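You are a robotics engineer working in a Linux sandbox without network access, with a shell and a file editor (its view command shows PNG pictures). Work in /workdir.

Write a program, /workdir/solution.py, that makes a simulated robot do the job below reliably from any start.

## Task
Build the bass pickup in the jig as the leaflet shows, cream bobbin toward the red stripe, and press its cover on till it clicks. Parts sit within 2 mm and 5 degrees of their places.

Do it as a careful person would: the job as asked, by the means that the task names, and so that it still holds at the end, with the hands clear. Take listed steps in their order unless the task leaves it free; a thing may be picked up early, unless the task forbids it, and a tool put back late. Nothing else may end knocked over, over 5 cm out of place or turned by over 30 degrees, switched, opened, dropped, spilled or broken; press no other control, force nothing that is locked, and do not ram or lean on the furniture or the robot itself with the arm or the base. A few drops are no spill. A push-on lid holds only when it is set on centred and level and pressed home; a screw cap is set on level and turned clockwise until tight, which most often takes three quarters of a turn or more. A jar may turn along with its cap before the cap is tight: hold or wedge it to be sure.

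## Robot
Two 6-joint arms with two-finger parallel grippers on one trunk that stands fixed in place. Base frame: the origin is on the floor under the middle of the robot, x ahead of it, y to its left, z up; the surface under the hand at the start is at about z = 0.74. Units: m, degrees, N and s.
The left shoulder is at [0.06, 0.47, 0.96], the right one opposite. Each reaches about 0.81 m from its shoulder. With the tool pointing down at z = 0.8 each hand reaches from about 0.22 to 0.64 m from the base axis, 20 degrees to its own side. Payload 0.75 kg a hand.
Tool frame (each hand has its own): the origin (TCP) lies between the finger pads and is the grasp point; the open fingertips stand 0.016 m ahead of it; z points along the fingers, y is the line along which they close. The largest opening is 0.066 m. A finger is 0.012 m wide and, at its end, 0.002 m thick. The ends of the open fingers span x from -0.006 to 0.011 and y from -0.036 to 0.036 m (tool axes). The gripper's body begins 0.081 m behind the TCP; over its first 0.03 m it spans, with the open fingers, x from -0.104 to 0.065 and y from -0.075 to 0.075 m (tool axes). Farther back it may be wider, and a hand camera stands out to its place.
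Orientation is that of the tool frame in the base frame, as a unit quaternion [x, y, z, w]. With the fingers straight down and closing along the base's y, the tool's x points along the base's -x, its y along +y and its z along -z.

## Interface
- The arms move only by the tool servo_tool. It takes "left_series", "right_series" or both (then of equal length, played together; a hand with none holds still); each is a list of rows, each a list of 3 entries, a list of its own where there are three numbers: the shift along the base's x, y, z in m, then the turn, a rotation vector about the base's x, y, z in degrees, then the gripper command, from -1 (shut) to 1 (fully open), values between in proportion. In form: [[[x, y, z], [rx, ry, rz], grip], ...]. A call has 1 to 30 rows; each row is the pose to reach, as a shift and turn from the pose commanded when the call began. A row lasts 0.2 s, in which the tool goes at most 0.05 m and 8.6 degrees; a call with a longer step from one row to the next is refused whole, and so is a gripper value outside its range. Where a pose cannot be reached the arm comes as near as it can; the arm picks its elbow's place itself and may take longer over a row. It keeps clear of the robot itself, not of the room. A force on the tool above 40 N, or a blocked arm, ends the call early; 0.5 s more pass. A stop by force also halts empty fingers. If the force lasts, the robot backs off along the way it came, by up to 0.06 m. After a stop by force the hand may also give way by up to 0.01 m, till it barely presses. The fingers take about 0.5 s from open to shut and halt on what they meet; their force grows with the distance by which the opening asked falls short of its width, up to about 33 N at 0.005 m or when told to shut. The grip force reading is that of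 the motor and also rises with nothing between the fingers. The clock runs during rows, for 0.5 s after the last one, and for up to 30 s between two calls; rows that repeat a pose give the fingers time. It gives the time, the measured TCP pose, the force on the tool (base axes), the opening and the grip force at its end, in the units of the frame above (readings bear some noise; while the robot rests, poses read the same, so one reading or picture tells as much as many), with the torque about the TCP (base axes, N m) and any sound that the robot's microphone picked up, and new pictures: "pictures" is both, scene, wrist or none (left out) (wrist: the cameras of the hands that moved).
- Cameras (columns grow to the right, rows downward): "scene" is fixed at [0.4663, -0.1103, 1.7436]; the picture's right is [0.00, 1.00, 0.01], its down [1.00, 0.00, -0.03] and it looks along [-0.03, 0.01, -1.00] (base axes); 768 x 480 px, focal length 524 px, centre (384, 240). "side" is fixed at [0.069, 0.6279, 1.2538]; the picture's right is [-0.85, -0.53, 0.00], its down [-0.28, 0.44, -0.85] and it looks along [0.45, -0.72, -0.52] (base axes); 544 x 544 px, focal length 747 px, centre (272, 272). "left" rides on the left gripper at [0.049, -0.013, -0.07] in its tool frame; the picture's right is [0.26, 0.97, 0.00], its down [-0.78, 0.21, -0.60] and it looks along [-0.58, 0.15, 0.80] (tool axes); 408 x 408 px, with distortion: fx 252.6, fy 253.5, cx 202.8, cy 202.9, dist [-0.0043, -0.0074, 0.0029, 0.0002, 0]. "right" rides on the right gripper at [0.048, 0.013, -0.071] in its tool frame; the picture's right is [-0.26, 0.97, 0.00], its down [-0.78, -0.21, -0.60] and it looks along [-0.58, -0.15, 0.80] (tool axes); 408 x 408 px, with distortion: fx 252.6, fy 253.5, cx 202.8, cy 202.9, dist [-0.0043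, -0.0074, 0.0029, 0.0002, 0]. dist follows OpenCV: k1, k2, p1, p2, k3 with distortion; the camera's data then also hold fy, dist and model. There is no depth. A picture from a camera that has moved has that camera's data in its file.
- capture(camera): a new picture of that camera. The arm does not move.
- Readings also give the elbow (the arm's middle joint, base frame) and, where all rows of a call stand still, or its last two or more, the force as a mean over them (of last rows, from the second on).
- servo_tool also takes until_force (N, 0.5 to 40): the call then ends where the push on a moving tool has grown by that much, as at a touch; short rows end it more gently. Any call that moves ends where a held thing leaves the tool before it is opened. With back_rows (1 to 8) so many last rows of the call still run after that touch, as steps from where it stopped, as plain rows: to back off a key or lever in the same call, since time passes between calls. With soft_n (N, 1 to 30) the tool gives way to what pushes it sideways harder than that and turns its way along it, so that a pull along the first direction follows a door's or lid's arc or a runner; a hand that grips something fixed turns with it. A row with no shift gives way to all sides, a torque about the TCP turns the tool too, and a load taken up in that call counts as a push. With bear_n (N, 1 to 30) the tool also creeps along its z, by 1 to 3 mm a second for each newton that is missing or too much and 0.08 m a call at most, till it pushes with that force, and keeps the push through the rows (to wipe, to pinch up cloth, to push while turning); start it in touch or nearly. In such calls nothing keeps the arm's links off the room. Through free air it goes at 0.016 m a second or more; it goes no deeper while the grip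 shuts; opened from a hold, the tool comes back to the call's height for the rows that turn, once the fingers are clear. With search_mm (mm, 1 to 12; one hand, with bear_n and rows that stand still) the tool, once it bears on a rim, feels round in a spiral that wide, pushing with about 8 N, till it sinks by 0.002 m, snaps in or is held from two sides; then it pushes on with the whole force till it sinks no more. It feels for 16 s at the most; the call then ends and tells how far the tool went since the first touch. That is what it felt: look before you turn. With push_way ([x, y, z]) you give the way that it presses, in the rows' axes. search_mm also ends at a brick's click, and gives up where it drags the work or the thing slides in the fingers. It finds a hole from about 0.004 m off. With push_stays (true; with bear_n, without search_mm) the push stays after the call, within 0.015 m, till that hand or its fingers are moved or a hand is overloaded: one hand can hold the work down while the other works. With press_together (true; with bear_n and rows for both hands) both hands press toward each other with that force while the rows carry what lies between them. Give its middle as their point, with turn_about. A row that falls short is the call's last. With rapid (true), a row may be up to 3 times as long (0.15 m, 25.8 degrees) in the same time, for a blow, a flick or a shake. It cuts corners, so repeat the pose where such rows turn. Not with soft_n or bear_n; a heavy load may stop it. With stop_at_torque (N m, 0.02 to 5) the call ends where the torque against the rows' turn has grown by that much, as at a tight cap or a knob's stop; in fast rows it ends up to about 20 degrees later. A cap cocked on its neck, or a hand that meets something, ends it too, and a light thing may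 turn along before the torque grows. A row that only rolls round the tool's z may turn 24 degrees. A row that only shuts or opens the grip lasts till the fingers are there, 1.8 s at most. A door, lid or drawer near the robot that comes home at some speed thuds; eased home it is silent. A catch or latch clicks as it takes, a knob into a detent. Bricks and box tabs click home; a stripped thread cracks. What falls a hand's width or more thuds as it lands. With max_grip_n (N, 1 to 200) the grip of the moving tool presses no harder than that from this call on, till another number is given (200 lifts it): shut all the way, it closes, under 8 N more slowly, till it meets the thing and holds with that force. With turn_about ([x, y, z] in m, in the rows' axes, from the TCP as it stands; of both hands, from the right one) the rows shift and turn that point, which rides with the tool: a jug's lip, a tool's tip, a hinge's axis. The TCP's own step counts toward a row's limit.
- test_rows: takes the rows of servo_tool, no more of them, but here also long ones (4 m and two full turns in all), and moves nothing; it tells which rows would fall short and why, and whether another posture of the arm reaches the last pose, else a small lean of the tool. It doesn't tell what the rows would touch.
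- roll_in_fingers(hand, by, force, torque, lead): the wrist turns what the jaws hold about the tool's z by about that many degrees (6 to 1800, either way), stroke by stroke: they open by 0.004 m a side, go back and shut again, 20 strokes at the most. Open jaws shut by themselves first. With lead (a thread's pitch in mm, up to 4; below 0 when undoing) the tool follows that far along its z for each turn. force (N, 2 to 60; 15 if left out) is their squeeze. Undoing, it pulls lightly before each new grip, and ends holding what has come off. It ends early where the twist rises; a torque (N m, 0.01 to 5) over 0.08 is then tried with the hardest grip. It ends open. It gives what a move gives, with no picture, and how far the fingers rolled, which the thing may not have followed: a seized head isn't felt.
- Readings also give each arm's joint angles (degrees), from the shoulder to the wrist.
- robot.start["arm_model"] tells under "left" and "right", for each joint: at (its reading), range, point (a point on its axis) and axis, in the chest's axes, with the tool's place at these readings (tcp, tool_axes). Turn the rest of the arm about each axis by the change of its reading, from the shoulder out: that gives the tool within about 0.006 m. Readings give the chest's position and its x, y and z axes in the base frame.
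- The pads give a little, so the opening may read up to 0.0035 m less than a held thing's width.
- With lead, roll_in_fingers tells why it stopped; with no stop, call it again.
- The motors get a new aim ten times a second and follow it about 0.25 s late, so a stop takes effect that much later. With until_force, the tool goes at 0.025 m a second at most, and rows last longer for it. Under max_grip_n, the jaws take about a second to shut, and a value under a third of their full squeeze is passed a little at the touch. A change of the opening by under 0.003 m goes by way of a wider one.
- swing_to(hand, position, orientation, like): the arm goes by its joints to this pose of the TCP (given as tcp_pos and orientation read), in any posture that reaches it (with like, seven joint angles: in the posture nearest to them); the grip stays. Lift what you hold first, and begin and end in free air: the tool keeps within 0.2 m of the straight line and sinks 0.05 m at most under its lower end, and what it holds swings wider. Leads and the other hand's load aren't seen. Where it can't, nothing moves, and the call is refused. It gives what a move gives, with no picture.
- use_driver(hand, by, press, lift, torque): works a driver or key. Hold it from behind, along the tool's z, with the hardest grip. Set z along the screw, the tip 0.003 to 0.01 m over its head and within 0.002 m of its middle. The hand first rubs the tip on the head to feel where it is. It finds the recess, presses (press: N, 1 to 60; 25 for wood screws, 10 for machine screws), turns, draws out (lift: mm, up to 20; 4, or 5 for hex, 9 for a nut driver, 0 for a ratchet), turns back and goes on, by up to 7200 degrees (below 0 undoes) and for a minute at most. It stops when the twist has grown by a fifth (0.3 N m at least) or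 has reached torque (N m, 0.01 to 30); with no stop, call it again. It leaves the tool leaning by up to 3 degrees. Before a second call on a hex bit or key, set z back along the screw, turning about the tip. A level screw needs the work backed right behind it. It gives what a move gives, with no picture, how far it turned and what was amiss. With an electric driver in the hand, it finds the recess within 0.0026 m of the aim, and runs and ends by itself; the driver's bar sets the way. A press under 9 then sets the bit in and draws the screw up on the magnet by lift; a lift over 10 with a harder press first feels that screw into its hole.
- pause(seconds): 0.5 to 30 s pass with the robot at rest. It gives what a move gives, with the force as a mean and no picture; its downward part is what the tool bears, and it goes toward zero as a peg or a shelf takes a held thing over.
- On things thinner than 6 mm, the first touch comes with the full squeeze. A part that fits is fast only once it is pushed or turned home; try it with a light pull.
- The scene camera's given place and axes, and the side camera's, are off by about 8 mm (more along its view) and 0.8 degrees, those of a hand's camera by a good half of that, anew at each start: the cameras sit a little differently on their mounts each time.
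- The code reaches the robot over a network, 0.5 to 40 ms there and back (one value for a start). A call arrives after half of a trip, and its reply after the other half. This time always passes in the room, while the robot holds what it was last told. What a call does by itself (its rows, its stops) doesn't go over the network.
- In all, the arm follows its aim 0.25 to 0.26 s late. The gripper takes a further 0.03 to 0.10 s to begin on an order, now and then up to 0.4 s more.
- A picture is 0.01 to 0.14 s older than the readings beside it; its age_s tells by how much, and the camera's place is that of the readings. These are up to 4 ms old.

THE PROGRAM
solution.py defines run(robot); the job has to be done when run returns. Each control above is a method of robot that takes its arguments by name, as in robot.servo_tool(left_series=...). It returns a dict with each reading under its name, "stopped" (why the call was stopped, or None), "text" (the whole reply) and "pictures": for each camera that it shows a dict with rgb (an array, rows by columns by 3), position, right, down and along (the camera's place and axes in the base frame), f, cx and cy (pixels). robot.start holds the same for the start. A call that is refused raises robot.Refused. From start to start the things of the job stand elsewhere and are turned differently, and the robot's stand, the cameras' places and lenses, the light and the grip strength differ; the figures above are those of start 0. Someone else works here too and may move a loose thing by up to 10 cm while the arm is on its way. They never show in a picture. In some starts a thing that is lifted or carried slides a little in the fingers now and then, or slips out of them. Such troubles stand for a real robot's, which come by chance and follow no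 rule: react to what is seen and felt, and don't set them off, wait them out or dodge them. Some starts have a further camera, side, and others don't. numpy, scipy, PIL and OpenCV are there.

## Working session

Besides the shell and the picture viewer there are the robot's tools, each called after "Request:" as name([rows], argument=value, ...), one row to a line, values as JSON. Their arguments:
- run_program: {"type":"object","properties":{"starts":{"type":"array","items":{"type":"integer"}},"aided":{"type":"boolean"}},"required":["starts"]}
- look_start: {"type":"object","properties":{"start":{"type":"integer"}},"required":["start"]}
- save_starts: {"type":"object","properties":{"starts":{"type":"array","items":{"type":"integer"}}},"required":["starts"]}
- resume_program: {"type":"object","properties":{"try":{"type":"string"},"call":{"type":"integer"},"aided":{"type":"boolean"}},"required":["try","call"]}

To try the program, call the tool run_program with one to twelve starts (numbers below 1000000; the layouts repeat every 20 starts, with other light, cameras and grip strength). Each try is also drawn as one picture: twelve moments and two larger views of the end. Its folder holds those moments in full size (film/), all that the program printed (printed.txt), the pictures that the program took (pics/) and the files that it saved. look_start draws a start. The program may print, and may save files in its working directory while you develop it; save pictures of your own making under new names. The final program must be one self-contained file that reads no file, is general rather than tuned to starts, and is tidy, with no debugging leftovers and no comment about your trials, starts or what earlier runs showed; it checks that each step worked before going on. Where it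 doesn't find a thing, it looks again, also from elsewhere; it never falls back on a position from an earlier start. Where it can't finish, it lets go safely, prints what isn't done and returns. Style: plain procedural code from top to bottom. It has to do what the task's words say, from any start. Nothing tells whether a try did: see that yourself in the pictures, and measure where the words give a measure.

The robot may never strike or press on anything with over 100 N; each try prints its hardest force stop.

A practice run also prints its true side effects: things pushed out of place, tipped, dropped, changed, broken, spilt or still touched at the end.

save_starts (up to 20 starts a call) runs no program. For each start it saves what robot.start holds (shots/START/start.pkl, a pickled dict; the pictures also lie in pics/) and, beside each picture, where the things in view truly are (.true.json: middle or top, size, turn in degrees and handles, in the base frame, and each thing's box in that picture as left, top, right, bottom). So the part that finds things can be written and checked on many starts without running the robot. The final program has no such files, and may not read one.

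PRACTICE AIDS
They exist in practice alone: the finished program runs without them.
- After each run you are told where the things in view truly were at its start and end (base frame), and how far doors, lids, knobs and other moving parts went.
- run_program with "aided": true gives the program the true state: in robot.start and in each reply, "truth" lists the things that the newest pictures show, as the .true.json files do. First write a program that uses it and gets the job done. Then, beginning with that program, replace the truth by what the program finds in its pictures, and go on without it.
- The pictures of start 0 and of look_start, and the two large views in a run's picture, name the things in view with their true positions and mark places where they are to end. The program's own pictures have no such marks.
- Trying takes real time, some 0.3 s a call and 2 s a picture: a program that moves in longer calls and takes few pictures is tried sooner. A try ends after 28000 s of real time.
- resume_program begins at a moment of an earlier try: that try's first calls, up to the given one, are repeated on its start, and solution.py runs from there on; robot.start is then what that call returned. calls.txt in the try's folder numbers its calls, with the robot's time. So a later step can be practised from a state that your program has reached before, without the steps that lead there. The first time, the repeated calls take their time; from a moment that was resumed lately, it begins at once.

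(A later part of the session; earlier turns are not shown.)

Request:
run_program(starts=[160,161,162,163,164,165,166,167,168,169])

```text
start 160: the program ran to its end; ended at 1541 s after 1232 calls; force stops 0; side effects: none; picture: runs/049_start160/film.png
truly, at the start (base frame, m): pickup base plate middle [0.39, -0.328, 0.762], turned 75.0 degrees; ferrite bar middle [0.463, -0.335, 0.757], turned -86.0 degrees; spacer strip middle [0.498, -0.333, 0.757], turned -86.0 degrees; spacer strip middle [0.529, -0.33, 0.757], turned -86.0 degrees; cream bobbin middle [0.507, 0.081, 0.746], turned 109.0 degrees; gold pole piece middle [0.607, -0.018, 0.752], turned 19.0 degrees; gold pole piece middle [0.438, -0.043, 0.752], turned 79.0 degrees; gold pole piece middle [0.351, 0.21, 0.752], turned -38.0 degrees; gold pole piece middle [0.457, 0.002, 0.752], turned 164.0 degrees; gold pole piece middle [0.41, -0.056, 0.752], turned 173.0 degrees; black bobbin middle [0.578, 0.096, 0.746], turned 87.0 degrees; silver pole piece middle [0.432, 0.267, 0.752], turned 112.0 degrees; silver pole piece middle [0.481, 0.222, 0.752], turned -19.0 degrees; silver pole piece middle [0.34, 0.241, 0.752], turned -109.0 degrees; silver pole piece middle [0.39, 0.014, 0.752], turned -129.0 degrees; silver pole piece middle [0.529, 0.243, 0.752], turned 61.0 degrees
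truly, at the end (base frame, m): pickup base plate middle [0.527, -0.09, 0.766], turned 90.0 degrees; ferrite bar middle [0.527, -0.09, 0.763], turned -90.0 degrees; spacer strip middle [0.509, -0.09, 0.763], turned -90.0 degrees; spacer strip middle [0.546, -0.089, 0.763], turned -90.0 degrees; cream bobbin middle [0.517, -0.089, 0.773], turned 90.0 degrees; gold pole piece middle [0.516, -0.073, 0.772], turned 80.0 degrees; gold pole piece middle [0.516, -0.124, 0.772], turned 166.0 degrees; gold pole piece middle [0.516, -0.056, 0.772], turned -159.0 degrees; gold pole piece middle [0.516, -0.09, 0.772], turned -151.0 degrees; gold pole piece middle [0.516, -0.107, 0.772], turned -94.0 degrees; black bobbin middle [0.538, -0.089, 0.773], turned 90.0 degrees; silver pole piece middle [0.538, -0.073, 0.772], turned -114.0 degrees; silver pole piece middle [0.538, -0.107, 0.772], turned 148.0 degrees; silver pole piece middle [0.538, -0.056, 0.772], turned 55.0 degrees; silver pole piece middle [0.538, -0.124, 0.772], turned -160.0 degrees; silver pole piece middle [0.538, -0.09, 0.772], turned -86.0 degrees
Trying again: the silver pole doesn't go into its place.
Trying again: the cover isn't where it was.
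The pickup is built, and its cover has clicked on.

start 161: the program ran to its end; ended at 1073 s after 931 calls; force stops 0; side effects: none; picture: runs/049_start161/film.png
truly, at the start (base frame, m): pickup base plate middle [0.343, -0.271, 0.762], turned -75.0 degrees; ferrite bar middle [0.403, -0.255, 0.757], turned -75.0 degrees; spacer strip middle [0.437, -0.247, 0.757], turned -75.0 degrees; spacer strip middle [0.467, -0.239, 0.757], turned -75.0 degrees; cream bobbin middle [0.433, 0.313, 0.746], turned 32.0 degrees; gold pole piece middle [0.288, 0.022, 0.752], turned 17.0 degrees; gold pole piece middle [0.552, 0.017, 0.752], turned -53.0 degrees; gold pole piece middle [0.289, -0.041, 0.752], turned 151.0 degrees; gold pole piece middle [0.347, -0.058, 0.752], turned 89.0 degrees; gold pole piece middle [0.396, -0.085, 0.752], turned -179.0 degrees; black bobbin middle [0.486, 0.148, 0.746], turned -68.0 degrees; silver pole piece middle [0.377, -0.001, 0.752], turned -157.0 degrees; silver pole piece middle [0.538, 0.203, 0.752], turned 103.0 degrees; silver pole piece middle [0.464, 0.225, 0.752], turned 180.0 degrees; silver pole piece middle [0.401, 0.028, 0.752], turned -89.0 degrees; silver pole piece middle [0.375, -0.035, 0.752], turned -56.0 degrees
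truly, at the end (base frame, m): pickup base plate middle [0.477, -0.04, 0.766], turned 90.0 degrees; ferrite bar middle [0.476, -0.04, 0.763], turned 90.0 degrees; spacer strip middle [0.458, -0.041, 0.763], turned 90.0 degrees; spacer strip middle [0.495, -0.04, 0.763], turned 90.0 degrees; cream bobbin middle [0.465, -0.04, 0.773], turned 90.0 degrees; gold pole piece middle [0.465, -0.007, 0.772], turned -14.0 degrees; gold pole piece middle [0.465, -0.057, 0.772], turned -67.0 degrees; gold pole piece middle [0.466, -0.024, 0.772], turned 133.0 degrees; gold pole piece middle [0.465, -0.04, 0.772], turned -2.0 degrees; gold pole piece middle [0.465, -0.074, 0.772], turned -39.0 degrees; black bobbin middle [0.487, -0.04, 0.773], turned -90.0 degrees; silver pole piece middle [0.487, -0.04, 0.772], turned -174.0 degrees; silver pole piece middle [0.487, -0.023, 0.772], turned 117.0 degrees; silver pole piece middle [0.488, -0.006, 0.772], turned -108.0 degrees; silver pole piece middle [0.488, -0.074, 0.772], turned -116.0 degrees; silver pole piece middle [0.487, -0.057, 0.772], turned -100.0 degrees
The pickup is built, and its cover has clicked on.

start 162: the program ran to its end; ended at 978 s after 791 calls; force stops 0; side effects: none; picture: runs/049_start162/film.png
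truly, at the start (base frame, m): pickup base plate middle [0.364, -0.031, 0.759], turned -13.0 degrees; ferrite bar middle [0.376, -0.263, 0.757], turned -94.0 degrees; spacer strip middle [0.411, -0.265, 0.757], turned -94.0 degrees; spacer strip middle [0.442, -0.268, 0.757], turned -94.0 degrees; cream bobbin middle [0.374, 0.014, 0.746], turned -79.0 degrees; gold pole piece middle [0.455, 0.071, 0.752], turned -35.0 degrees; gold pole piece middle [0.403, 0.277, 0.752], turned 47.0 degrees; gold pole piece middle [0.503, 0.081, 0.752], turned 88.0 degrees; gold pole piece middle [0.432, 0.153, 0.752], turned 176.0 degrees; gold pole piece middle [0.553, 0.145, 0.752], turned 125.0 degrees; black bobbin middle [0.524, 0.225, 0.746], turned -97.0 degrees; silver pole piece middle [0.294, 0.124, 0.752], turned 133.0 degrees; silver pole piece middle [0.405, -0.145, 0.752], turned -77.0 degrees; silver pole piece middle [0.289, 0.043, 0.752], turned -84.0 degrees; silver pole piece middle [0.332, 0.315, 0.752], turned -149.0 degrees; silver pole piece middle [0.475, 0.151, 0.752], turned -146.0 degrees
truly, at the end (base frame, m): pickup base plate middle [0.477, -0.039, 0.766], turned 90.0 degrees; ferrite bar middle [0.478, -0.039, 0.763], turned 90.0 degrees; spacer strip middle [0.459, -0.04, 0.763], turned 90.0 degrees; spacer strip middle [0.496, -0.04, 0.763], turned 90.0 degrees; cream bobbin middle [0.466, -0.04, 0.773], turned -90.0 degrees; gold pole piece middle [0.467, -0.074, 0.772], turned 12.0 degrees; gold pole piece middle [0.466, -0.006, 0.772], turned 65.0 degrees; gold pole piece middle [0.466, -0.056, 0.772], turned 103.0 degrees; gold pole piece middle [0.466, -0.04, 0.772], turned -45.0 degrees; gold pole piece middle [0.466, -0.023, 0.772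], turned 95.0 degrees; black bobbin middle [0.488, -0.04, 0.773], turned -90.0 degrees; silver pole piece middle [0.488, -0.023, 0.772], turned 59.0 degrees; silver pole piece middle [0.488, -0.074, 0.772], turned -103.0 degrees; silver pole piece middle [0.488, -0.04, 0.772], turned -127.0 degrees; silver pole piece middle [0.489, -0.006, 0.772], turned -116.0 degrees; silver pole piece middle [0.489, -0.057, 0.772], turned -90.0 degrees
The pickup is built, and its cover has clicked on.

start 163: the program ran to its end; ended at 1569 s after 1274 calls; force stops 0; side effects: none; picture: runs/049_start163/film.png
truly, at the start (base frame, m): pickup base plate middle [0.395, -0.305, 0.762], turned -81.0 degrees; ferrite bar middle [0.456, -0.295, 0.757], turned -81.0 degrees; spacer strip middle [0.491, -0.29, 0.757], turned -81.0 degrees; spacer strip middle [0.521, -0.285, 0.757], turned -81.0 degrees; cream bobbin middle [0.471, 0.057, 0.746], turned -17.0 degrees; gold pole piece middle [0.568, 0.022, 0.752], turned -80.0 degrees; gold pole piece middle [0.29, -0.12, 0.752], turned -165.0 degrees; gold pole piece middle [0.446, 0.183, 0.752], turned 165.0 degrees; gold pole piece middle [0.305, -0.04, 0.752], turned -30.0 degrees; gold pole piece middle [0.439, 0.105, 0.752], turned -60.0 degrees; black bobbin middle [0.549, 0.211, 0.746], turned 44.0 degrees; silver pole piece middle [0.564, 0.116, 0.752], turned -106.0 degrees; silver pole piece middle [0.296, 0.152, 0.752], turned -92.0 degrees; silver pole piece middle [0.45, 0.21, 0.752], turned 36.0 degrees; silver pole piece middle [0.282, 0.049, 0.752], turned -101.0 degrees; silver pole piece middle [0.369, -0.041, 0.752], turned 35.0 degrees
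truly, at the end (base frame, m): pickup base plate middle [0.421, -0.061, 0.758], turned 87.0 degrees; ferrite bar middle [0.41, -0.073, 0.743], turned 109.0 degrees; spacer strip middle [0.464, -0.067, 0.76], turned 108.0 degrees; spacer strip middle [0.374, -0.054, 0.755], turned 79.0 degrees; cream bobbin middle [0.462, -0.091, 0.767], turned 92.0 degrees; gold pole piece middle [0.568, 0.022, 0.752], turned -80.0 degrees; gold pole piece middle [0.29, -0.12, 0.752], turned -165.0 degrees; gold pole piece middle [0.446, 0.183, 0.752], turned 165.0 degrees; gold pole piece middle [0.305, -0.04, 0.752], turned -30.0 degrees; gold pole piece middle [0.439, 0.105, 0.752], turned -60.0 degrees; black bobbin middle [0.491, -0.09, 0.764], turned 90.0 degrees; silver pole piece middle [0.564, 0.116, 0.752], turned -106.0 degrees; silver pole piece middle [0.296, 0.152, 0.752], turned -92.0 degrees; silver pole piece middle [0.45, 0.21, 0.752], turned 36.0 degrees; silver pole piece middle [0.282, 0.049, 0.752], turned -101.0 degrees; silver pole piece middle [0.369, -0.041, 0.752], turned 35.0 degrees
Trying again: the left arm fell short.
Trying again: the cream bobbin doesn't sit right.
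Trying again: the cream bobbin doesn't sit right.
Trying again: the cream bobbin doesn't sit right.
Trying again: the cream bobbin doesn't sit right.
Trying again: the cream bobbin doesn't sit right.
Trying again: the cream bobbin doesn't sit right.
Trying again: the cream bobbin doesn't sit right.
Trying again: the cream bobbin doesn't sit right.
Trying again: the cream bobbin doesn't sit right.
Trying again: the cream bobbin doesn't sit right.
Trying again: the cream bobbin doesn't sit right.
Trying again: the cream bobbin doesn't sit right.
Trying again: the cream bobbin doesn't sit right.
Trying again: the cream bobbin doesn't sit right.
Trying again: the fingers didn't close on the cream bobbin as they should.
Trying again: the cream bobbin doesn't sit right.
Giving up: the cream bobbin couldn't be put in. Not done: cream bobbin, silver pole, silver pole, silver pole, silver pole, silver pole, gold pole, gold pole, gold pole, gold pole, gold pole, cover

start 164: the program ran to its end; ended at 1053 s after 904 calls; force stops 0; side effects: none; picture: runs/049_start164/film.png
truly, at the start (base frame, m): pickup base plate middle [0.426, -0.308, 0.762], turned -101.0 degrees; ferrite bar middle [0.487, -0.32, 0.757], turned -101.0 degrees; spacer strip middle [0.521, -0.327, 0.757], turned -101.0 degrees; spacer strip middle [0.552, -0.332, 0.757], turned -101.0 degrees; cream bobbin middle [0.346, -0.267, 0.746], turned -105.0 degrees; gold pole piece middle [0.469, -0.033, 0.752], turned 6.0 degrees; gold pole piece middle [0.484, 0.016, 0.752], turned -84.0 degrees; gold pole piece middle [0.309, 0.206, 0.752], turned 75.0 degrees; gold pole piece middle [0.385, 0.213, 0.752], turned -109.0 degrees; gold pole piece middle [0.393, -0.08,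 0.752], turned -8.0 degrees; black bobbin middle [0.486, 0.132, 0.746], turned 170.0 degrees; silver pole piece middle [0.329, -0.165, 0.752], turned 50.0 degrees; silver pole piece middle [0.366, -0.063, 0.752], turned -123.0 degrees; silver pole piece middle [0.289, -0.175, 0.752], turned 143.0 degrees; silver pole piece middle [0.292, 0.023, 0.752], turned 40.0 degrees; silver pole piece middle [0.531, -0.036, 0.752], turned 8.0 degrees
truly, at the end (base frame, m): pickup base plate middle [0.477, -0.14, 0.766], turned -90.0 degrees; ferrite bar middle [0.477, -0.139, 0.763], turned -90.0 degrees; spacer strip middle [0.496, -0.14, 0.763], turned 90.0 degrees; spacer strip middle [0.459, -0.139, 0.763], turned -90.0 degrees; cream bobbin middle [0.466, -0.14, 0.773], turned -90.0 degrees; gold pole piece middle [0.466, -0.157, 0.772], turned -38.0 degrees; gold pole piece middle [0.466, -0.14, 0.772], turned 143.0 degrees; gold pole piece middle [0.466, -0.106, 0.772], turned -169.0 degrees; gold pole piece middle [0.466, -0.123, 0.772], turned -169.0 degrees; gold pole piece middle [0.466, -0.174, 0.772], turned -127.0 degrees; black bobbin middle [0.488, -0.14, 0.773], turned 90.0 degrees; silver pole piece middle [0.488, -0.14, 0.772], turned -10.0 degrees; silver pole piece middle [0.488, -0.157, 0.772], turned -150.0 degrees; silver pole piece middle [0.488, -0.106, 0.772], turned 129.0 degrees; silver pole piece middle [0.488, -0.123, 0.772], turned -94.0 degrees; silver pole piece middle [0.488, -0.174, 0.772], turned 24.0 degrees
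The pickup is built, and its cover has clicked on.

start 165: the program ran to its end; ended at 1056 s after 870 calls; force stops 0; side effects: none; picture: runs/049_start165/film.png
truly, at the start (base frame, m): pickup base plate middle [0.346, -0.042, 0.756], turned -82.0 degrees; ferrite bar middle [0.406, -0.39, 0.757], turned -58.0 degrees; spacer strip middle [0.435, -0.371, 0.757], turned -58.0 degrees; spacer strip middle [0.462, -0.355, 0.757], turned -58.0 degrees; cream bobbin middle [0.554, -0.103, 0.746], turned -94.0 degrees; gold pole piece middle [0.46, 0.141, 0.752], turned 36.0 degrees; gold pole piece middle [0.319, 0.037, 0.752], turned 65.0 degrees; gold pole piece middle [0.454, 0.074, 0.752], turned -123.0 degrees; gold pole piece middle [0.609, 0.1, 0.752], turned 161.0 degrees; gold pole piece middle [0.358, -0.169, 0.752], turned -61.0 degrees; black bobbin middle [0.512, 0.023, 0.746], turned -177.0 degrees; silver pole piece middle [0.32, -0.221, 0.752], turned 20.0 degrees; silver pole piece middle [0.543, 0.079, 0.752], turned 140.0 degrees; silver pole piece middle [0.437, -0.024, 0.752], turned 40.0 degrees; silver pole piece middle [0.291, 0.016, 0.752], turned 158.0 degrees; silver pole piece middle [0.334, -0.131, 0.752], turned -79.0 degrees
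truly, at the end (base frame, m): pickup base plate middle [0.477, -0.14, 0.766], turned -90.0 degrees; ferrite bar middle [0.477, -0.139, 0.763], turned -90.0 degrees; spacer strip middle [0.459, -0.139, 0.763], turned -90.0 degrees; spacer strip middle [0.496, -0.14, 0.763], turned -90.0 degrees; cream bobbin middle [0.466, -0.14, 0.773], turned -90.0 degrees; gold pole piece middle [0.466, -0.122, 0.772], turned 129.0 degrees; gold pole piece middle [0.466, -0.14, 0.772], turned -130.0 degrees; gold pole piece middle [0.466, -0.157, 0.772], turned 102.0 degrees; gold pole piece middle [0.466, -0.106, 0.772], turned -169.0 degrees; gold pole piece middle [0.466, -0.174, 0.772], turned 180.0 degrees; black bobbin middle [0.488, -0.14, 0.773], turned -90.0 degrees; silver pole piece middle [0.489, -0.14, 0.772], turned -166.0 degrees; silver pole piece middle [0.489, -0.123, 0.772], turned -11.0 degrees; silver pole piece middle [0.489, -0.174, 0.772], turned -94.0 degrees; silver pole piece middle [0.488, -0.106, 0.772], turned 52.0 degrees; silver pole piece middle [0.488, -0.157, 0.772], turned -35.0 degrees
The pickup is built, and its cover has clicked on.

start 166: the program ran to its end; ended at 1183 s after 974 calls; force stops 0; side effects: none; picture: runs/049_start166/film.png
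truly, at the start (base frame, m): pickup base plate middle [0.372, -0.07, 0.748], turned -95.0 degrees; ferrite bar middle [0.483, -0.249, 0.757], turned -96.0 degrees; spacer strip middle [0.518, -0.253, 0.757], turned -96.0 degrees; spacer strip middle [0.549, -0.257, 0.757], turned -96.0 degrees; cream bobbin middle [0.517, 0.202, 0.746], turned -78.0 degrees; gold pole piece middle [0.379, 0.251, 0.752], turned -137.0 degrees; gold pole piece middle [0.294, 0.221, 0.752], turned -68.0 degrees; gold pole piece middle [0.548, -0.127, 0.752], turned 180.0 degrees; gold pole piece middle [0.418, 0.228, 0.752], turned -87.0 degrees; gold pole piece middle [0.551, 0.03, 0.752], turned -30.0 degrees; black bobbin middle [0.564, -0.041, 0.746], turned 87.0 degrees; silver pole piece middle [0.48, 0.004, 0.752], turned -162.0 degrees; silver pole piece middle [0.374, -0.174, 0.752], turned 94.0 degrees; silver pole piece middle [0.292, -0.059, 0.752], turned -44.0 degrees; silver pole piece middle [0.333, -0.215, 0.752], turned -40.0 degrees; silver pole piece middle [0.359, 0.005, 0.752], turned -50.0 degrees
truly, at the end (base frame, m): pickup base plate middle [0.477, -0.09, 0.766], turned -90.0 degrees; ferrite bar middle [0.476, -0.091, 0.763], turned 90.0 degrees; spacer strip middle [0.495, -0.091, 0.763], turned -90.0 degrees; spacer strip middle [0.458, -0.091, 0.763], turned 90.0 degrees; cream bobbin middle [0.466, -0.091, 0.773], turned -90.0 degrees; gold pole piece middle [0.465, -0.073, 0.772], turned -33.0 degrees; gold pole piece middle [0.465, -0.057, 0.772], turned -8.0 degrees; gold pole piece middle [0.465, -0.124, 0.772], turned -16.0 degrees; gold pole piece middle [0.465, -0.09, 0.772], turned -13.0 degrees; gold pole piece middle [0.465, -0.107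, 0.772], turned 1.0 degrees; black bobbin middle [0.487, -0.091, 0.773], turned 90.0 degrees; silver pole piece middle [0.488, -0.124, 0.772], turned 167.0 degrees; silver pole piece middle [0.487, -0.108, 0.772], turned 155.0 degrees; silver pole piece middle [0.487, -0.074, 0.772], turned -102.0 degrees; silver pole piece middle [0.488, -0.056, 0.772], turned 52.0 degrees; silver pole piece middle [0.488, -0.091, 0.772], turned -21.0 degrees
Trying again: the base plate isn't where it was.
The pickup is built, and its cover has clicked on.

start 167: the program ran to its end; ended at 1139 s after 930 calls; force stops 0; side effects: none; picture: runs/049_start167/film.png
truly, at the start (base frame, m): pickup base plate middle [0.394, -0.363, 0.762], turned -80.0 degrees; ferrite bar middle [0.455, -0.352, 0.757], turned -80.0 degrees; spacer strip middle [0.49, -0.346, 0.757], turned -80.0 degrees; spacer strip middle [0.52, -0.341, 0.757], turned -80.0 degrees; cream bobbin middle [0.644, 0.172, 0.746], turned 56.0 degrees; gold pole piece middle [0.435, -0.047, 0.752], turned -76.0 degrees; gold pole piece middle [0.392, 0.184, 0.752], turned 57.0 degrees; gold pole piece middle [0.536, 0.129, 0.752], turned -138.0 degrees; gold pole piece middle [0.558, -0.268, 0.752], turned -23.0 degrees; gold pole piece middle [0.525, 0.033, 0.752], turned 128.0 degrees; black bobbin middle [0.429, -0.222, 0.746], turned 89.0 degrees; silver pole piece middle [0.348, 0.158, 0.752], turned -19.0 degrees; silver pole piece middle [0.559, -0.031, 0.752], turned -33.0 degrees; silver pole piece middle [0.436, -0.1, 0.752], turned 66.0 degrees; silver pole piece middle [0.384, -0.113, 0.752], turned -131.0 degrees; silver pole piece middle [0.483, -0.028, 0.752], turned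 -69.0 degrees
truly, at the end (base frame, m): pickup base plate middle [0.527, -0.14, 0.766], turned 90.0 degrees; ferrite bar middle [0.527, -0.14, 0.763], turned 90.0 degrees; spacer strip middle [0.509, -0.14, 0.763], turned 90.0 degrees; spacer strip middle [0.546, -0.14, 0.763], turned 90.0 degrees; cream bobbin middle [0.516, -0.14, 0.773], turned -90.0 degrees; gold pole piece middle [0.516, -0.174, 0.772], turned -13.0 degrees; gold pole piece middle [0.516, -0.106, 0.772], turned -141.0 degrees; gold pole piece middle [0.516, -0.123, 0.772], turned 162.0 degrees; gold pole piece middle [0.516, -0.157, 0.772], turned 126.0 degrees; gold pole piece middle [0.516, -0.14, 0.772], turned -167.0 degrees; black bobbin middle [0.538, -0.14, 0.773], turned 90.0 degrees; silver pole piece middle [0.538, -0.106, 0.772], turned -20.0 degrees; silver pole piece middle [0.538, -0.174, 0.772], turned -106.0 degrees; silver pole piece middle [0.538, -0.157, 0.772], turned -142.0 degrees; silver pole piece middle [0.539, -0.123, 0.772], turned -177.0 degrees; silver pole piece middle [0.539, -0.14, 0.772], turned -20.0 degrees
The pickup is built, and its cover has clicked on.

start 168: the program ran to its end; ended at 1172 s after 957 calls; force stops 0; side effects: none; picture: runs/049_start168/film.png
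truly, at the start (base frame, m): pickup base plate middle [0.399, -0.167, 0.748], turned -63.0 degrees; ferrite bar middle [0.388, -0.309, 0.757], turned -82.0 degrees; spacer strip middle [0.422, -0.305, 0.757], turned -82.0 degrees; spacer strip middle [0.453, -0.3, 0.757], turned -82.0 degrees; cream bobbin middle [0.555, -0.071, 0.746], turned -102.0 degrees; gold pole piece middle [0.287, -0.071, 0.752], turned 87.0 degrees; gold pole piece middle [0.387, -0.082, 0.752], turned 41.0 degrees; gold pole piece middle [0.392, -0.049, 0.752], turned 81.0 degrees; gold pole piece middle [0.561, 0.019, 0.752], turned -175.0 degrees; gold pole piece middle [0.438, 0.116, 0.752], turned -66.0 degrees; black bobbin middle [0.513, 0.164, 0.746], turned 9.0 degrees; silver pole piece middle [0.447, 0.056, 0.752], turned -71.0 degrees; silver pole piece middle [0.349, -0.05, 0.752], turned -173.0 degrees; silver pole piece middle [0.567, 0.104, 0.752], turned -171.0 degrees; silver pole piece middle [0.305, -0.031, 0.752], turned -6.0 degrees; silver pole piece middle [0.393, 0.211, 0.745], turned 0.0 degrees
truly, at the end (base frame, m): pickup base plate middle [0.477, -0.09, 0.766], turned 90.0 degrees; ferrite bar middle [0.477, -0.09, 0.763], turned -90.0 degrees; spacer strip middle [0.459, -0.09, 0.763], turned -90.0 degrees; spacer strip middle [0.496, -0.09, 0.763], turned -90.0 degrees; cream bobbin middle [0.467, -0.09, 0.773], turned -90.0 degrees; gold pole piece middle [0.467, -0.056, 0.772], turned 88.0 degrees; gold pole piece middle [0.466, -0.124, 0.772], turned 89.0 degrees; gold pole piece middle [0.466, -0.107, 0.772], turned 113.0 degrees; gold pole piece middle [0.466, -0.073, 0.772], turned -162.0 degrees; gold pole piece middle [0.466, -0.09, 0.772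], turned 13.0 degrees; black bobbin middle [0.488, -0.09, 0.773], turned -90.0 degrees; silver pole piece middle [0.488, -0.107, 0.772], turned -177.0 degrees; silver pole piece middle [0.488, -0.124, 0.772], turned -97.0 degrees; silver pole piece middle [0.488, -0.072, 0.772], turned -153.0 degrees; silver pole piece middle [0.488, -0.09, 0.772], turned -171.0 degrees; silver pole piece middle [0.488, -0.056, 0.772], turned 140.0 degrees
The pickup is built, and its cover has clicked on.

start 169: the program ran to its end; ended at 1342 s after 1104 calls; force stops 0; side effects: none; picture: runs/049_start169/film.png
truly, at the start (base frame, m): pickup base plate middle [0.305, -0.197, 0.759], turned 60.0 degrees; ferrite bar middle [0.387, -0.186, 0.757], turned -118.0 degrees; spacer strip middle [0.418, -0.202, 0.757], turned -118.0 degrees; spacer strip middle [0.445, -0.217, 0.757], turned -118.0 degrees; cream bobbin middle [0.534, 0.426, 0.746], turned -90.0 degrees; gold pole piece middle [0.301, 0.047, 0.752], turned 28.0 degrees; gold pole piece middle [0.658, 0.296, 0.752], turned -130.0 degrees; gold pole piece middle [0.289, 0.274, 0.752], turned -82.0 degrees; gold pole piece middle [0.304, 0.239, 0.752], turned -155.0 degrees; gold pole piece middle [0.468, 0.274, 0.752], turned 42.0 degrees; black bobbin middle [0.507, 0.163, 0.746], turned -15.0 degrees; silver pole piece middle [0.301, 0.166, 0.752], turned 46.0 degrees; silver pole piece middle [0.463, 0.22, 0.752], turned -136.0 degrees; silver pole piece middle [0.382, 0.027, 0.752], turned -48.0 degrees; silver pole piece middle [0.354, 0.085, 0.752], turned -30.0 degrees; silver pole piece middle [0.346, 0.057, 0.752], turned 43.0 degrees
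truly, at the end (base frame, m): pickup base plate middle [0.477, 0.06, 0.766], turned -90.0 degrees; ferrite bar middle [0.477, 0.059, 0.763], turned 90.0 degrees; spacer strip middle [0.496, 0.059, 0.763], turned 90.0 degrees; spacer strip middle [0.459, 0.06, 0.763], turned 90.0 degrees; cream bobbin middle [0.466, 0.059, 0.773], turned -90.0 degrees; gold pole piece middle [0.467, 0.025, 0.772], turned -122.0 degrees; gold pole piece middle [0.467, 0.094, 0.772], turned 154.0 degrees; gold pole piece middle [0.467, 0.076, 0.772], turned 66.0 degrees; gold pole piece middle [0.466, 0.059, 0.772], turned -83.0 degrees; gold pole piece middle [0.467, 0.043, 0.772], turned 75.0 degrees; black bobbin middle [0.488, 0.059, 0.773], turned -90.0 degrees; silver pole piece middle [0.488, 0.094, 0.772], turned -180.0 degrees; silver pole piece middle [0.488, 0.076, 0.772], turned 136.0 degrees; silver pole piece middle [0.488, 0.025, 0.772], turned 68.0 degrees; silver pole piece middle [0.488, 0.042, 0.772], turned 29.0 degrees; silver pole piece middle [0.489, 0.059, 0.772], turned 168.0 degrees
Trying again: the left arm stopped in row 9 (left hand): the held thing left the tool.
Trying again: the black bobbin isn't where it was.
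Trying again: the left arm stopped in row 18 (left hand): the held thing left the tool.
Trying again: the left arm stopped in row 7 (left hand): the held thing left the tool.
The pickup is built, and its cover has clicked on.
```

View /workdir/runs/049_start163/film.png

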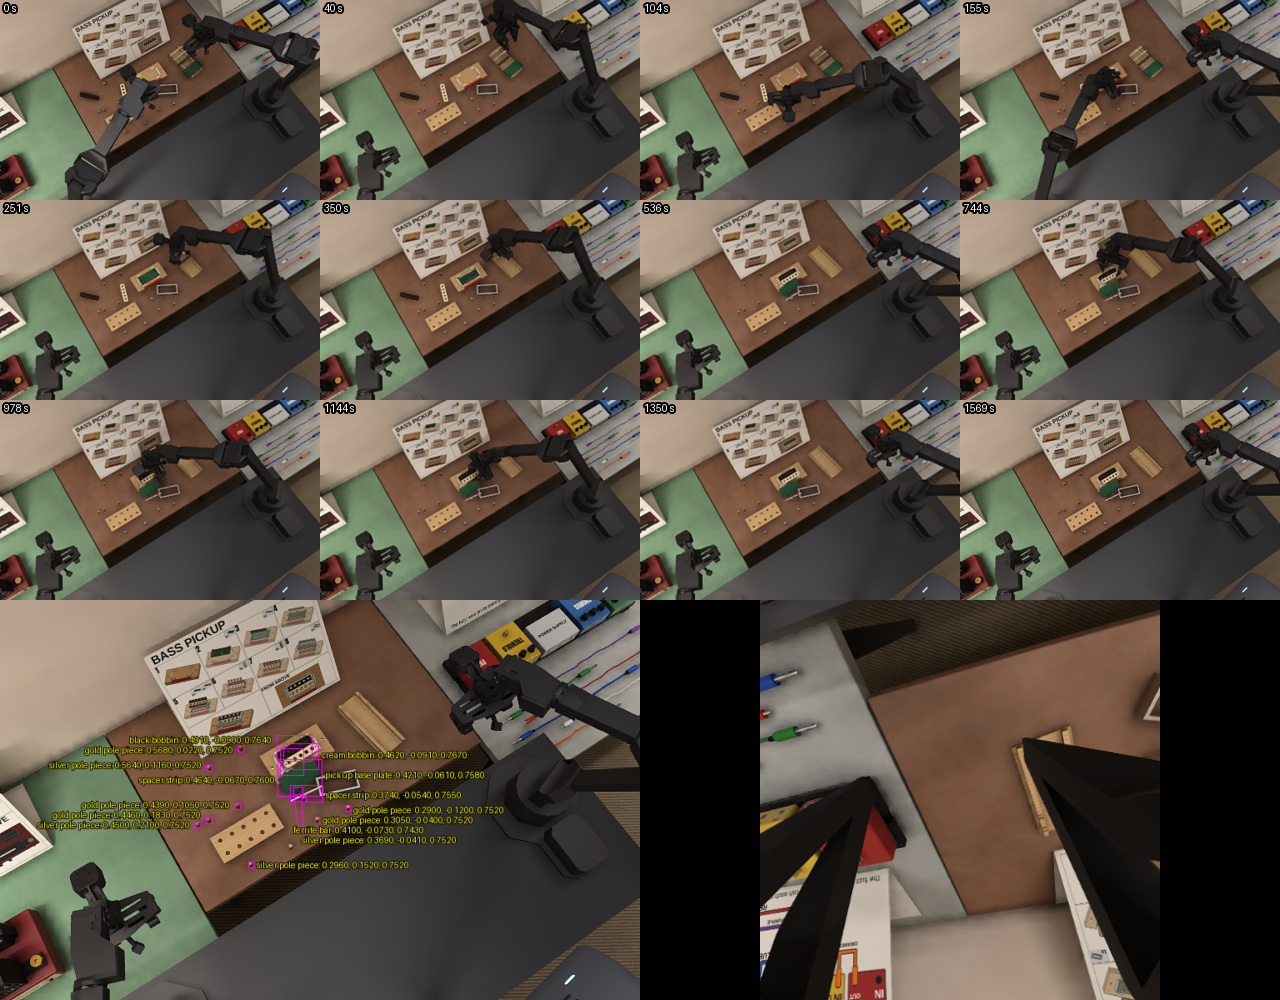

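```bash
cd /workdir && ls runs/049_start163; ls runs/049_start163/pics | grep png | tr '\n' ' ' | cut -c1-1500; grep -n "capture" runs/049_start163/calls.txt | awk '{printf "%s@%s ", $1, $2}' | sed 's/[0-9]*://g' | cut -c1-1200
```

```text
calls.txt
film
film.png
pics
printed.txt
solution.py
000_left.png 000_right.png 000_scene.png 000_side.png 008_left.png 012_left.png 015_left.png 019_left.png 022_left.png 026_left.png 032_right.png 036_right.png 039_right.png 043_right.png 046_right.png 050_right.png 057_right.png 061_right.png 069_right.png 073_right.png 076_right.png 080_right.png 085_left.png 091_left.png 096_left.png 099_left.png 1002_right.png 1017_right.png 1021_right.png 1032_right.png 103_left.png 1046_right.png 1049_right.png 1053_right.png 1068_right.png 106_left.png 1072_right.png 1081_right.png 1091_right.png 1094_right.png 1099_right.png 1102_right.png 1105_right.png 1108_right.png 1111_right.png 1114_right.png 1119_left.png 111_right.png 1122_left.png 1125_left.png 1128_left.png 1131_left.png 1134_left.png 1139_right.png 1151_right.png 1154_right.png 1164_right.png 1176_right.png 1179_right.png 1182_right.png 1195_right.png 1198_right.png 1208_right.png 1220_right.png 1223_right.png 1227_right.png 1242_right.png 1245_right.png 1248_right.png 1251_right.png 1254_right.png 1257_right.png 125_right.png 1262_left.png 1266_left.png 1269_left.png 1273_left.png 1276_left.png 1279_left.png 1283_right.png 1293_right.png 1296_right.png 130_right.png 1313_right.png 1327_right.png 1330_right.png 138_right.png 153_right.png 159_right.png 170_right.png 175_right.png 181_right.png 200_right.png 206_right.png 216_right.png 221_right.png 225_right.png 242_right.png 247_right.png 260_right.png 264_right.png 268_right.png 289_right.png 295_left.png 304_left.png 307
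7@9.4 10@14.6 13@17.6 16@20.6 19@23.8 22@26.6 27@36.1 30@41.3 33@44.4 36@47.6 39@50.8 42@53.6 47@94.6 50@99.8 56@118.6 59@121.2 62@124.0 65@129.2 69@136.8 74@148.9 78@155.7 81@158.1 84@163.3 87@168.5 91@207.2 104@219.3 108@226.9 116@232.6 130@244.4 135@254.6 146@263.8 150@271.4 156@275.6 174@290.3 179@300.5 189@308.9 193@316.5 197@319.3 213@332.7 218@342.3 230@352.6 234@360.1 238@362.9 258@379.1 263@389.6 272@397.3 275@402.8 279@405.7 294@430.7 307@442.5 310@445.2 316@449.6 336@465.3 342@480.0 353@489.4 359@505.2 368@511.6 386@526.1 389@528.3 394@540.9 413@556.6 416@559.0 426@566.2 437@575.2 440@578.1 444@588.6 452@596.1 456@604.2 466@611.5 481@622.5 491@631.0 494@633.9 499@646.3 502@651.7 505@654.7 508@657.7 511@660.4 514@663.3 519@672.8 523@679.2 526@681.8 529@685.0 532@688.6 535@691.4 539@710.0 552@721.3 555@723.7 564@730.1 576@740.7 579@743.6 583@756.3 590@762.5 594@770.3 604@777.5 626@795.2 629@798.0 633@808.9 645@819.1 649@827.4 660@835.4 685@854.7 688@857.7 693@870.1 696@875.7 699@878.9 702@881.7 705@884.9 708@887.7 713@897.1 716@902.9 719@905.6 722@908.7 725@911.9 728@914.7 732@932.3 745@943.5 748@945.9 757@952.4 770@963.5 773@966.4 777@978.8 789@989.0 792@991.4 802@998.8 8
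```

```bash
cd /workdir && cat > pv.py <<'E'
import sys,glob,cv2,numpy as np,os
d,a,b,cols,sc=sys.argv[1],int(sys.argv[2]),int(sys.argv[3]),int(sys.argv[4]),float(sys.argv[5])
fs=sorted((int(os.path.basename(f).split('_')[0]),f) for f in glob.glob(f'runs/{d}/pics/*.png'))
I=[]
for n,f in fs:
    if a<=n<=b:
        im=cv2.resize(cv2.imread(f),(int(408*sc),)*2,interpolation=cv2.INTER_AREA if sc<1 else cv2.INTER_CUBIC);cv2.putText(im,os.path.basename(f),(3,14),0,0.5,(0,255,255));I.append(im)
I+=[0*I[0]]*(-len(I)%cols)
cv2.imwrite('v/a.png',np.vstack([np.hstack(I[i:i+cols]) for i in range(0,len(I),cols)]))
E
rm -f v/a.png; python pv.py 049_start163 285 395 4 1; sed -n 256,296p runs/049_start163/calls.txt | tr '\n' ';'; ls runs/049_start163/film
```

```text
256 378.1 s servo_tool;257 379.1 s pause;258 379.1 s capture;259 380.3 s servo_tool;260 385.4 s servo_tool;261 388.5 s servo_tool;262 389.6 s pause;263 389.6 s capture;264 390.7 s servo_tool;265 391.4 s servo_tool;266 392.1 s servo_tool;267 393.3 s servo_tool;268 394.0 s servo_tool;269 394.9 s servo_tool;270 396.3 s servo_tool;271 397.3 s pause;272 397.3 s capture;273 401.8 s servo_tool;274 402.8 s pause;275 402.8 s capture;276 403.8 s servo_tool;277 404.7 s servo_tool;278 405.7 s pause;279 405.7 s capture;280 406.5 s servo_tool;281 407.4 s swing_to;282 409.8 s servo_tool;283 411.1 s servo_tool;284 411.8 s servo_tool;285 412.6 s servo_tool;286 413.3 s servo_tool;287 414.0 s servo_tool;288 414.9 s servo_tool;289 416.7 s servo_tool;290 418.1 s servo_tool;291 425.9 s servo_tool;292 429.7 s servo_tool;293 430.7 s pause;294 430.7 s capture;295 433.0 s servo_tool;296 433.7 s servo_tool;00_0s.png
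01_40s.png
02_104s.png
03_155s.png
04_251s.png
05_350s.png
06_536s.png
07_744s.png
08_978s.png
09_1144s.png
10_1350s.png
11_1569s.png
```

View /workdir/v/a.png

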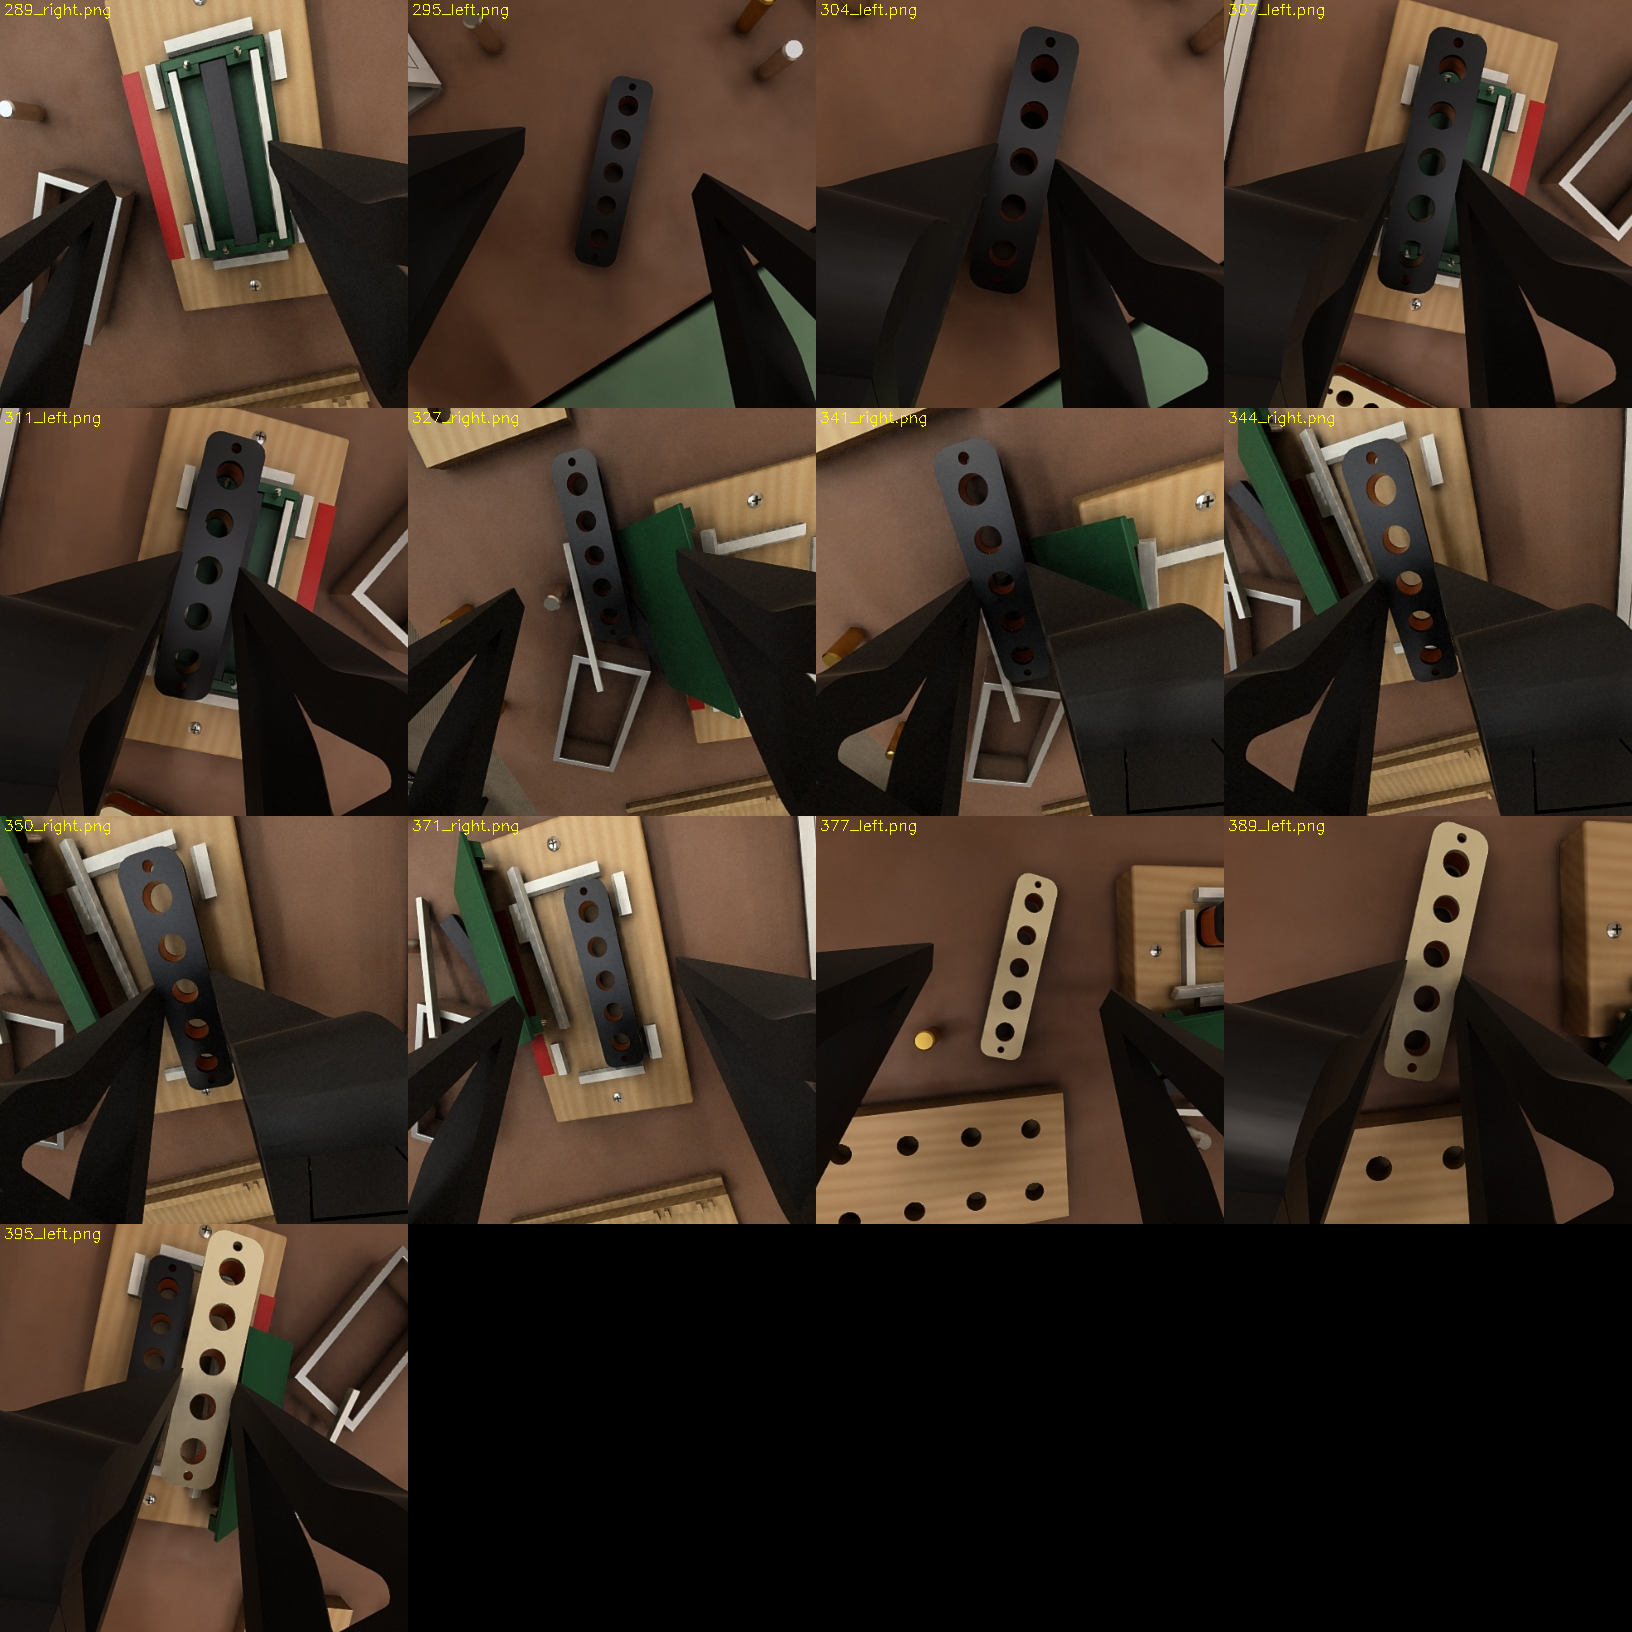

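```bash
cd /workdir && cat > solution.py <<'E'
def run(robot):
    s = robot.start
    print([l for l in s["text"].splitlines() if not l.startswith(("right", "chest"))])
    robot.capture(camera="left")
E
```

```text
(no output)
```

Request:
resume_program(try="049_start163", call=280)

```text
start 163: the program ran to its end; ended at 407 s after 1 calls; force stops 0; side effects: hb black is still touched; picture: runs/050_start163/film.png
truly, at the start (base frame, m): pickup base plate middle [0.395, -0.305, 0.762], turned -81.0 degrees; ferrite bar middle [0.456, -0.295, 0.757], turned -81.0 degrees; spacer strip middle [0.491, -0.29, 0.757], turned -81.0 degrees; spacer strip middle [0.521, -0.285, 0.757], turned -81.0 degrees; cream bobbin middle [0.471, 0.057, 0.746], turned -17.0 degrees; gold pole piece middle [0.568, 0.022, 0.752], turned -80.0 degrees; gold pole piece middle [0.29, -0.12, 0.752], turned -165.0 degrees; gold pole piece middle [0.446, 0.183, 0.752], turned 165.0 degrees; gold pole piece middle [0.305, -0.04, 0.752], turned -30.0 degrees; gold pole piece middle [0.439, 0.105, 0.752], turned -60.0 degrees; black bobbin middle [0.549, 0.211, 0.746], turned 44.0 degrees; silver pole piece middle [0.564, 0.116, 0.752], turned -106.0 degrees; silver pole piece middle [0.296, 0.152, 0.752], turned -92.0 degrees; silver pole piece middle [0.45, 0.21, 0.752], turned 36.0 degrees; silver pole piece middle [0.282, 0.049, 0.752], turned -101.0 degrees; silver pole piece middle [0.369, -0.041, 0.752], turned 35.0 degrees
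truly, at the end (base frame, m): pickup base plate middle [0.477, -0.09, 0.766], turned 90.0 degrees; ferrite bar middle [0.476, -0.09, 0.763], turned 90.0 degrees; spacer strip middle [0.458, -0.089, 0.763], turned 90.0 degrees; spacer strip middle [0.495, -0.09, 0.763], turned 90.0 degrees; cream bobbin middle [0.471, 0.057, 0.746], turned -17.0 degrees; gold pole piece middle [0.568, 0.022, 0.752], turned -80.0 degrees; gold pole piece middle [0.29, -0.12, 0.752], turned -165.0 degrees; gold pole piece middle [0.446, 0.183, 0.752], turned 165.0 degrees; gold pole piece middle [0.305, -0.04, 0.752], turned -30.0 degrees; gold pole piece middle [0.439, 0.105, 0.752], turned -60.0 degrees; black bobbin middle [0.489, -0.091, 0.788], turned 90.0 degrees; silver pole piece middle [0.564, 0.116, 0.752], turned -106.0 degrees; silver pole piece middle [0.296, 0.152, 0.752], turned -92.0 degrees; silver pole piece middle [0.45, 0.21, 0.752], turned 36.0 degrees; silver pole piece middle [0.282, 0.049, 0.752], turned -101.0 degrees; silver pole piece middle [0.369, -0.041, 0.752], turned 35.0 degrees
['time: 406.5', 'left_tcp_pos: [0.4929, -0.0747, 0.81]', 'left_orientation: [0.676, -0.667, 0.238, 0.203]', 'left_wrist_force: [2.1, -1.3, 0.6]', 'left_moment: [0.0, 0.03, -0.01]', 'left_width: 0.0208', 'left_grasp_force: 26.8', 'left_joint angles: [45.2, 70.3, 0.0, 26.4, 27.1, 56.9, 126.3]', 'left_elbow: [0.2729, 0.2552, 1.005]', 'left hand out of reach, approached as far as the arm can: row 1 (row 1: joint 2 at its end (1 is at the shoulder); short by 0.008 m and 1.0 degrees)', "left joints allow a turn about the tool's z of: [300.0, -40.0]"]
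```

Request:
resume_program(try="049_start163", call=281)

```text
start 163: the program ran to its end; ended at 407 s after 1 calls; force stops 0; side effects: hb black is still touched; picture: runs/051_start163/film.png
truly, at the start (base frame, m): pickup base plate middle [0.395, -0.305, 0.762], turned -81.0 degrees; ferrite bar middle [0.456, -0.295, 0.757], turned -81.0 degrees; spacer strip middle [0.491, -0.29, 0.757], turned -81.0 degrees; spacer strip middle [0.521, -0.285, 0.757], turned -81.0 degrees; cream bobbin middle [0.471, 0.057, 0.746], turned -17.0 degrees; gold pole piece middle [0.568, 0.022, 0.752], turned -80.0 degrees; gold pole piece middle [0.29, -0.12, 0.752], turned -165.0 degrees; gold pole piece middle [0.446, 0.183, 0.752], turned 165.0 degrees; gold pole piece middle [0.305, -0.04, 0.752], turned -30.0 degrees; gold pole piece middle [0.439, 0.105, 0.752], turned -60.0 degrees; black bobbin middle [0.549, 0.211, 0.746], turned 44.0 degrees; silver pole piece middle [0.564, 0.116, 0.752], turned -106.0 degrees; silver pole piece middle [0.296, 0.152, 0.752], turned -92.0 degrees; silver pole piece middle [0.45, 0.21, 0.752], turned 36.0 degrees; silver pole piece middle [0.282, 0.049, 0.752], turned -101.0 degrees; silver pole piece middle [0.369, -0.041, 0.752], turned 35.0 degrees
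truly, at the end (base frame, m): pickup base plate middle [0.477, -0.09, 0.766], turned 90.0 degrees; ferrite bar middle [0.476, -0.09, 0.763], turned 90.0 degrees; spacer strip middle [0.458, -0.089, 0.763], turned 90.0 degrees; spacer strip middle [0.495, -0.09, 0.763], turned 90.0 degrees; cream bobbin middle [0.471, 0.057, 0.746], turned -17.0 degrees; gold pole piece middle [0.568, 0.022, 0.752], turned -80.0 degrees; gold pole piece middle [0.29, -0.12, 0.752], turned -165.0 degrees; gold pole piece middle [0.446, 0.183, 0.752], turned 165.0 degrees; gold pole piece middle [0.305, -0.04, 0.752], turned -30.0 degrees; gold pole piece middle [0.439, 0.105, 0.752], turned -60.0 degrees; black bobbin middle [0.489, -0.09, 0.785], turned 90.0 degrees; silver pole piece middle [0.564, 0.116, 0.752], turned -106.0 degrees; silver pole piece middle [0.296, 0.152, 0.752], turned -92.0 degrees; silver pole piece middle [0.45, 0.21, 0.752], turned 36.0 degrees; silver pole piece middle [0.282, 0.049, 0.752], turned -101.0 degrees; silver pole piece middle [0.369, -0.041, 0.752], turned 35.0 degrees
['time: 407.4', 'left_tcp_pos: [0.492, -0.0738, 0.807]', 'left_orientation: [0.676, -0.668, 0.235, 0.203]', 'left_wrist_force: [-2.0, 2.3, -0.4]', 'left_moment: [0.01, -0.07, 0.01]', 'left_width: 0.0208', 'left_grasp_force: 26.8', 'left_joint angles: [45.2, 70.3, 0.0, 26.7, 27.1, 56.8, 126.1]', 'left_elbow: [0.2729, 0.2552, 1.005]']
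```

```bash
cd /workdir && cp final_049.py solution.py; ls -d runs/05*
```

```text
runs/050_start163
runs/051_start163
```

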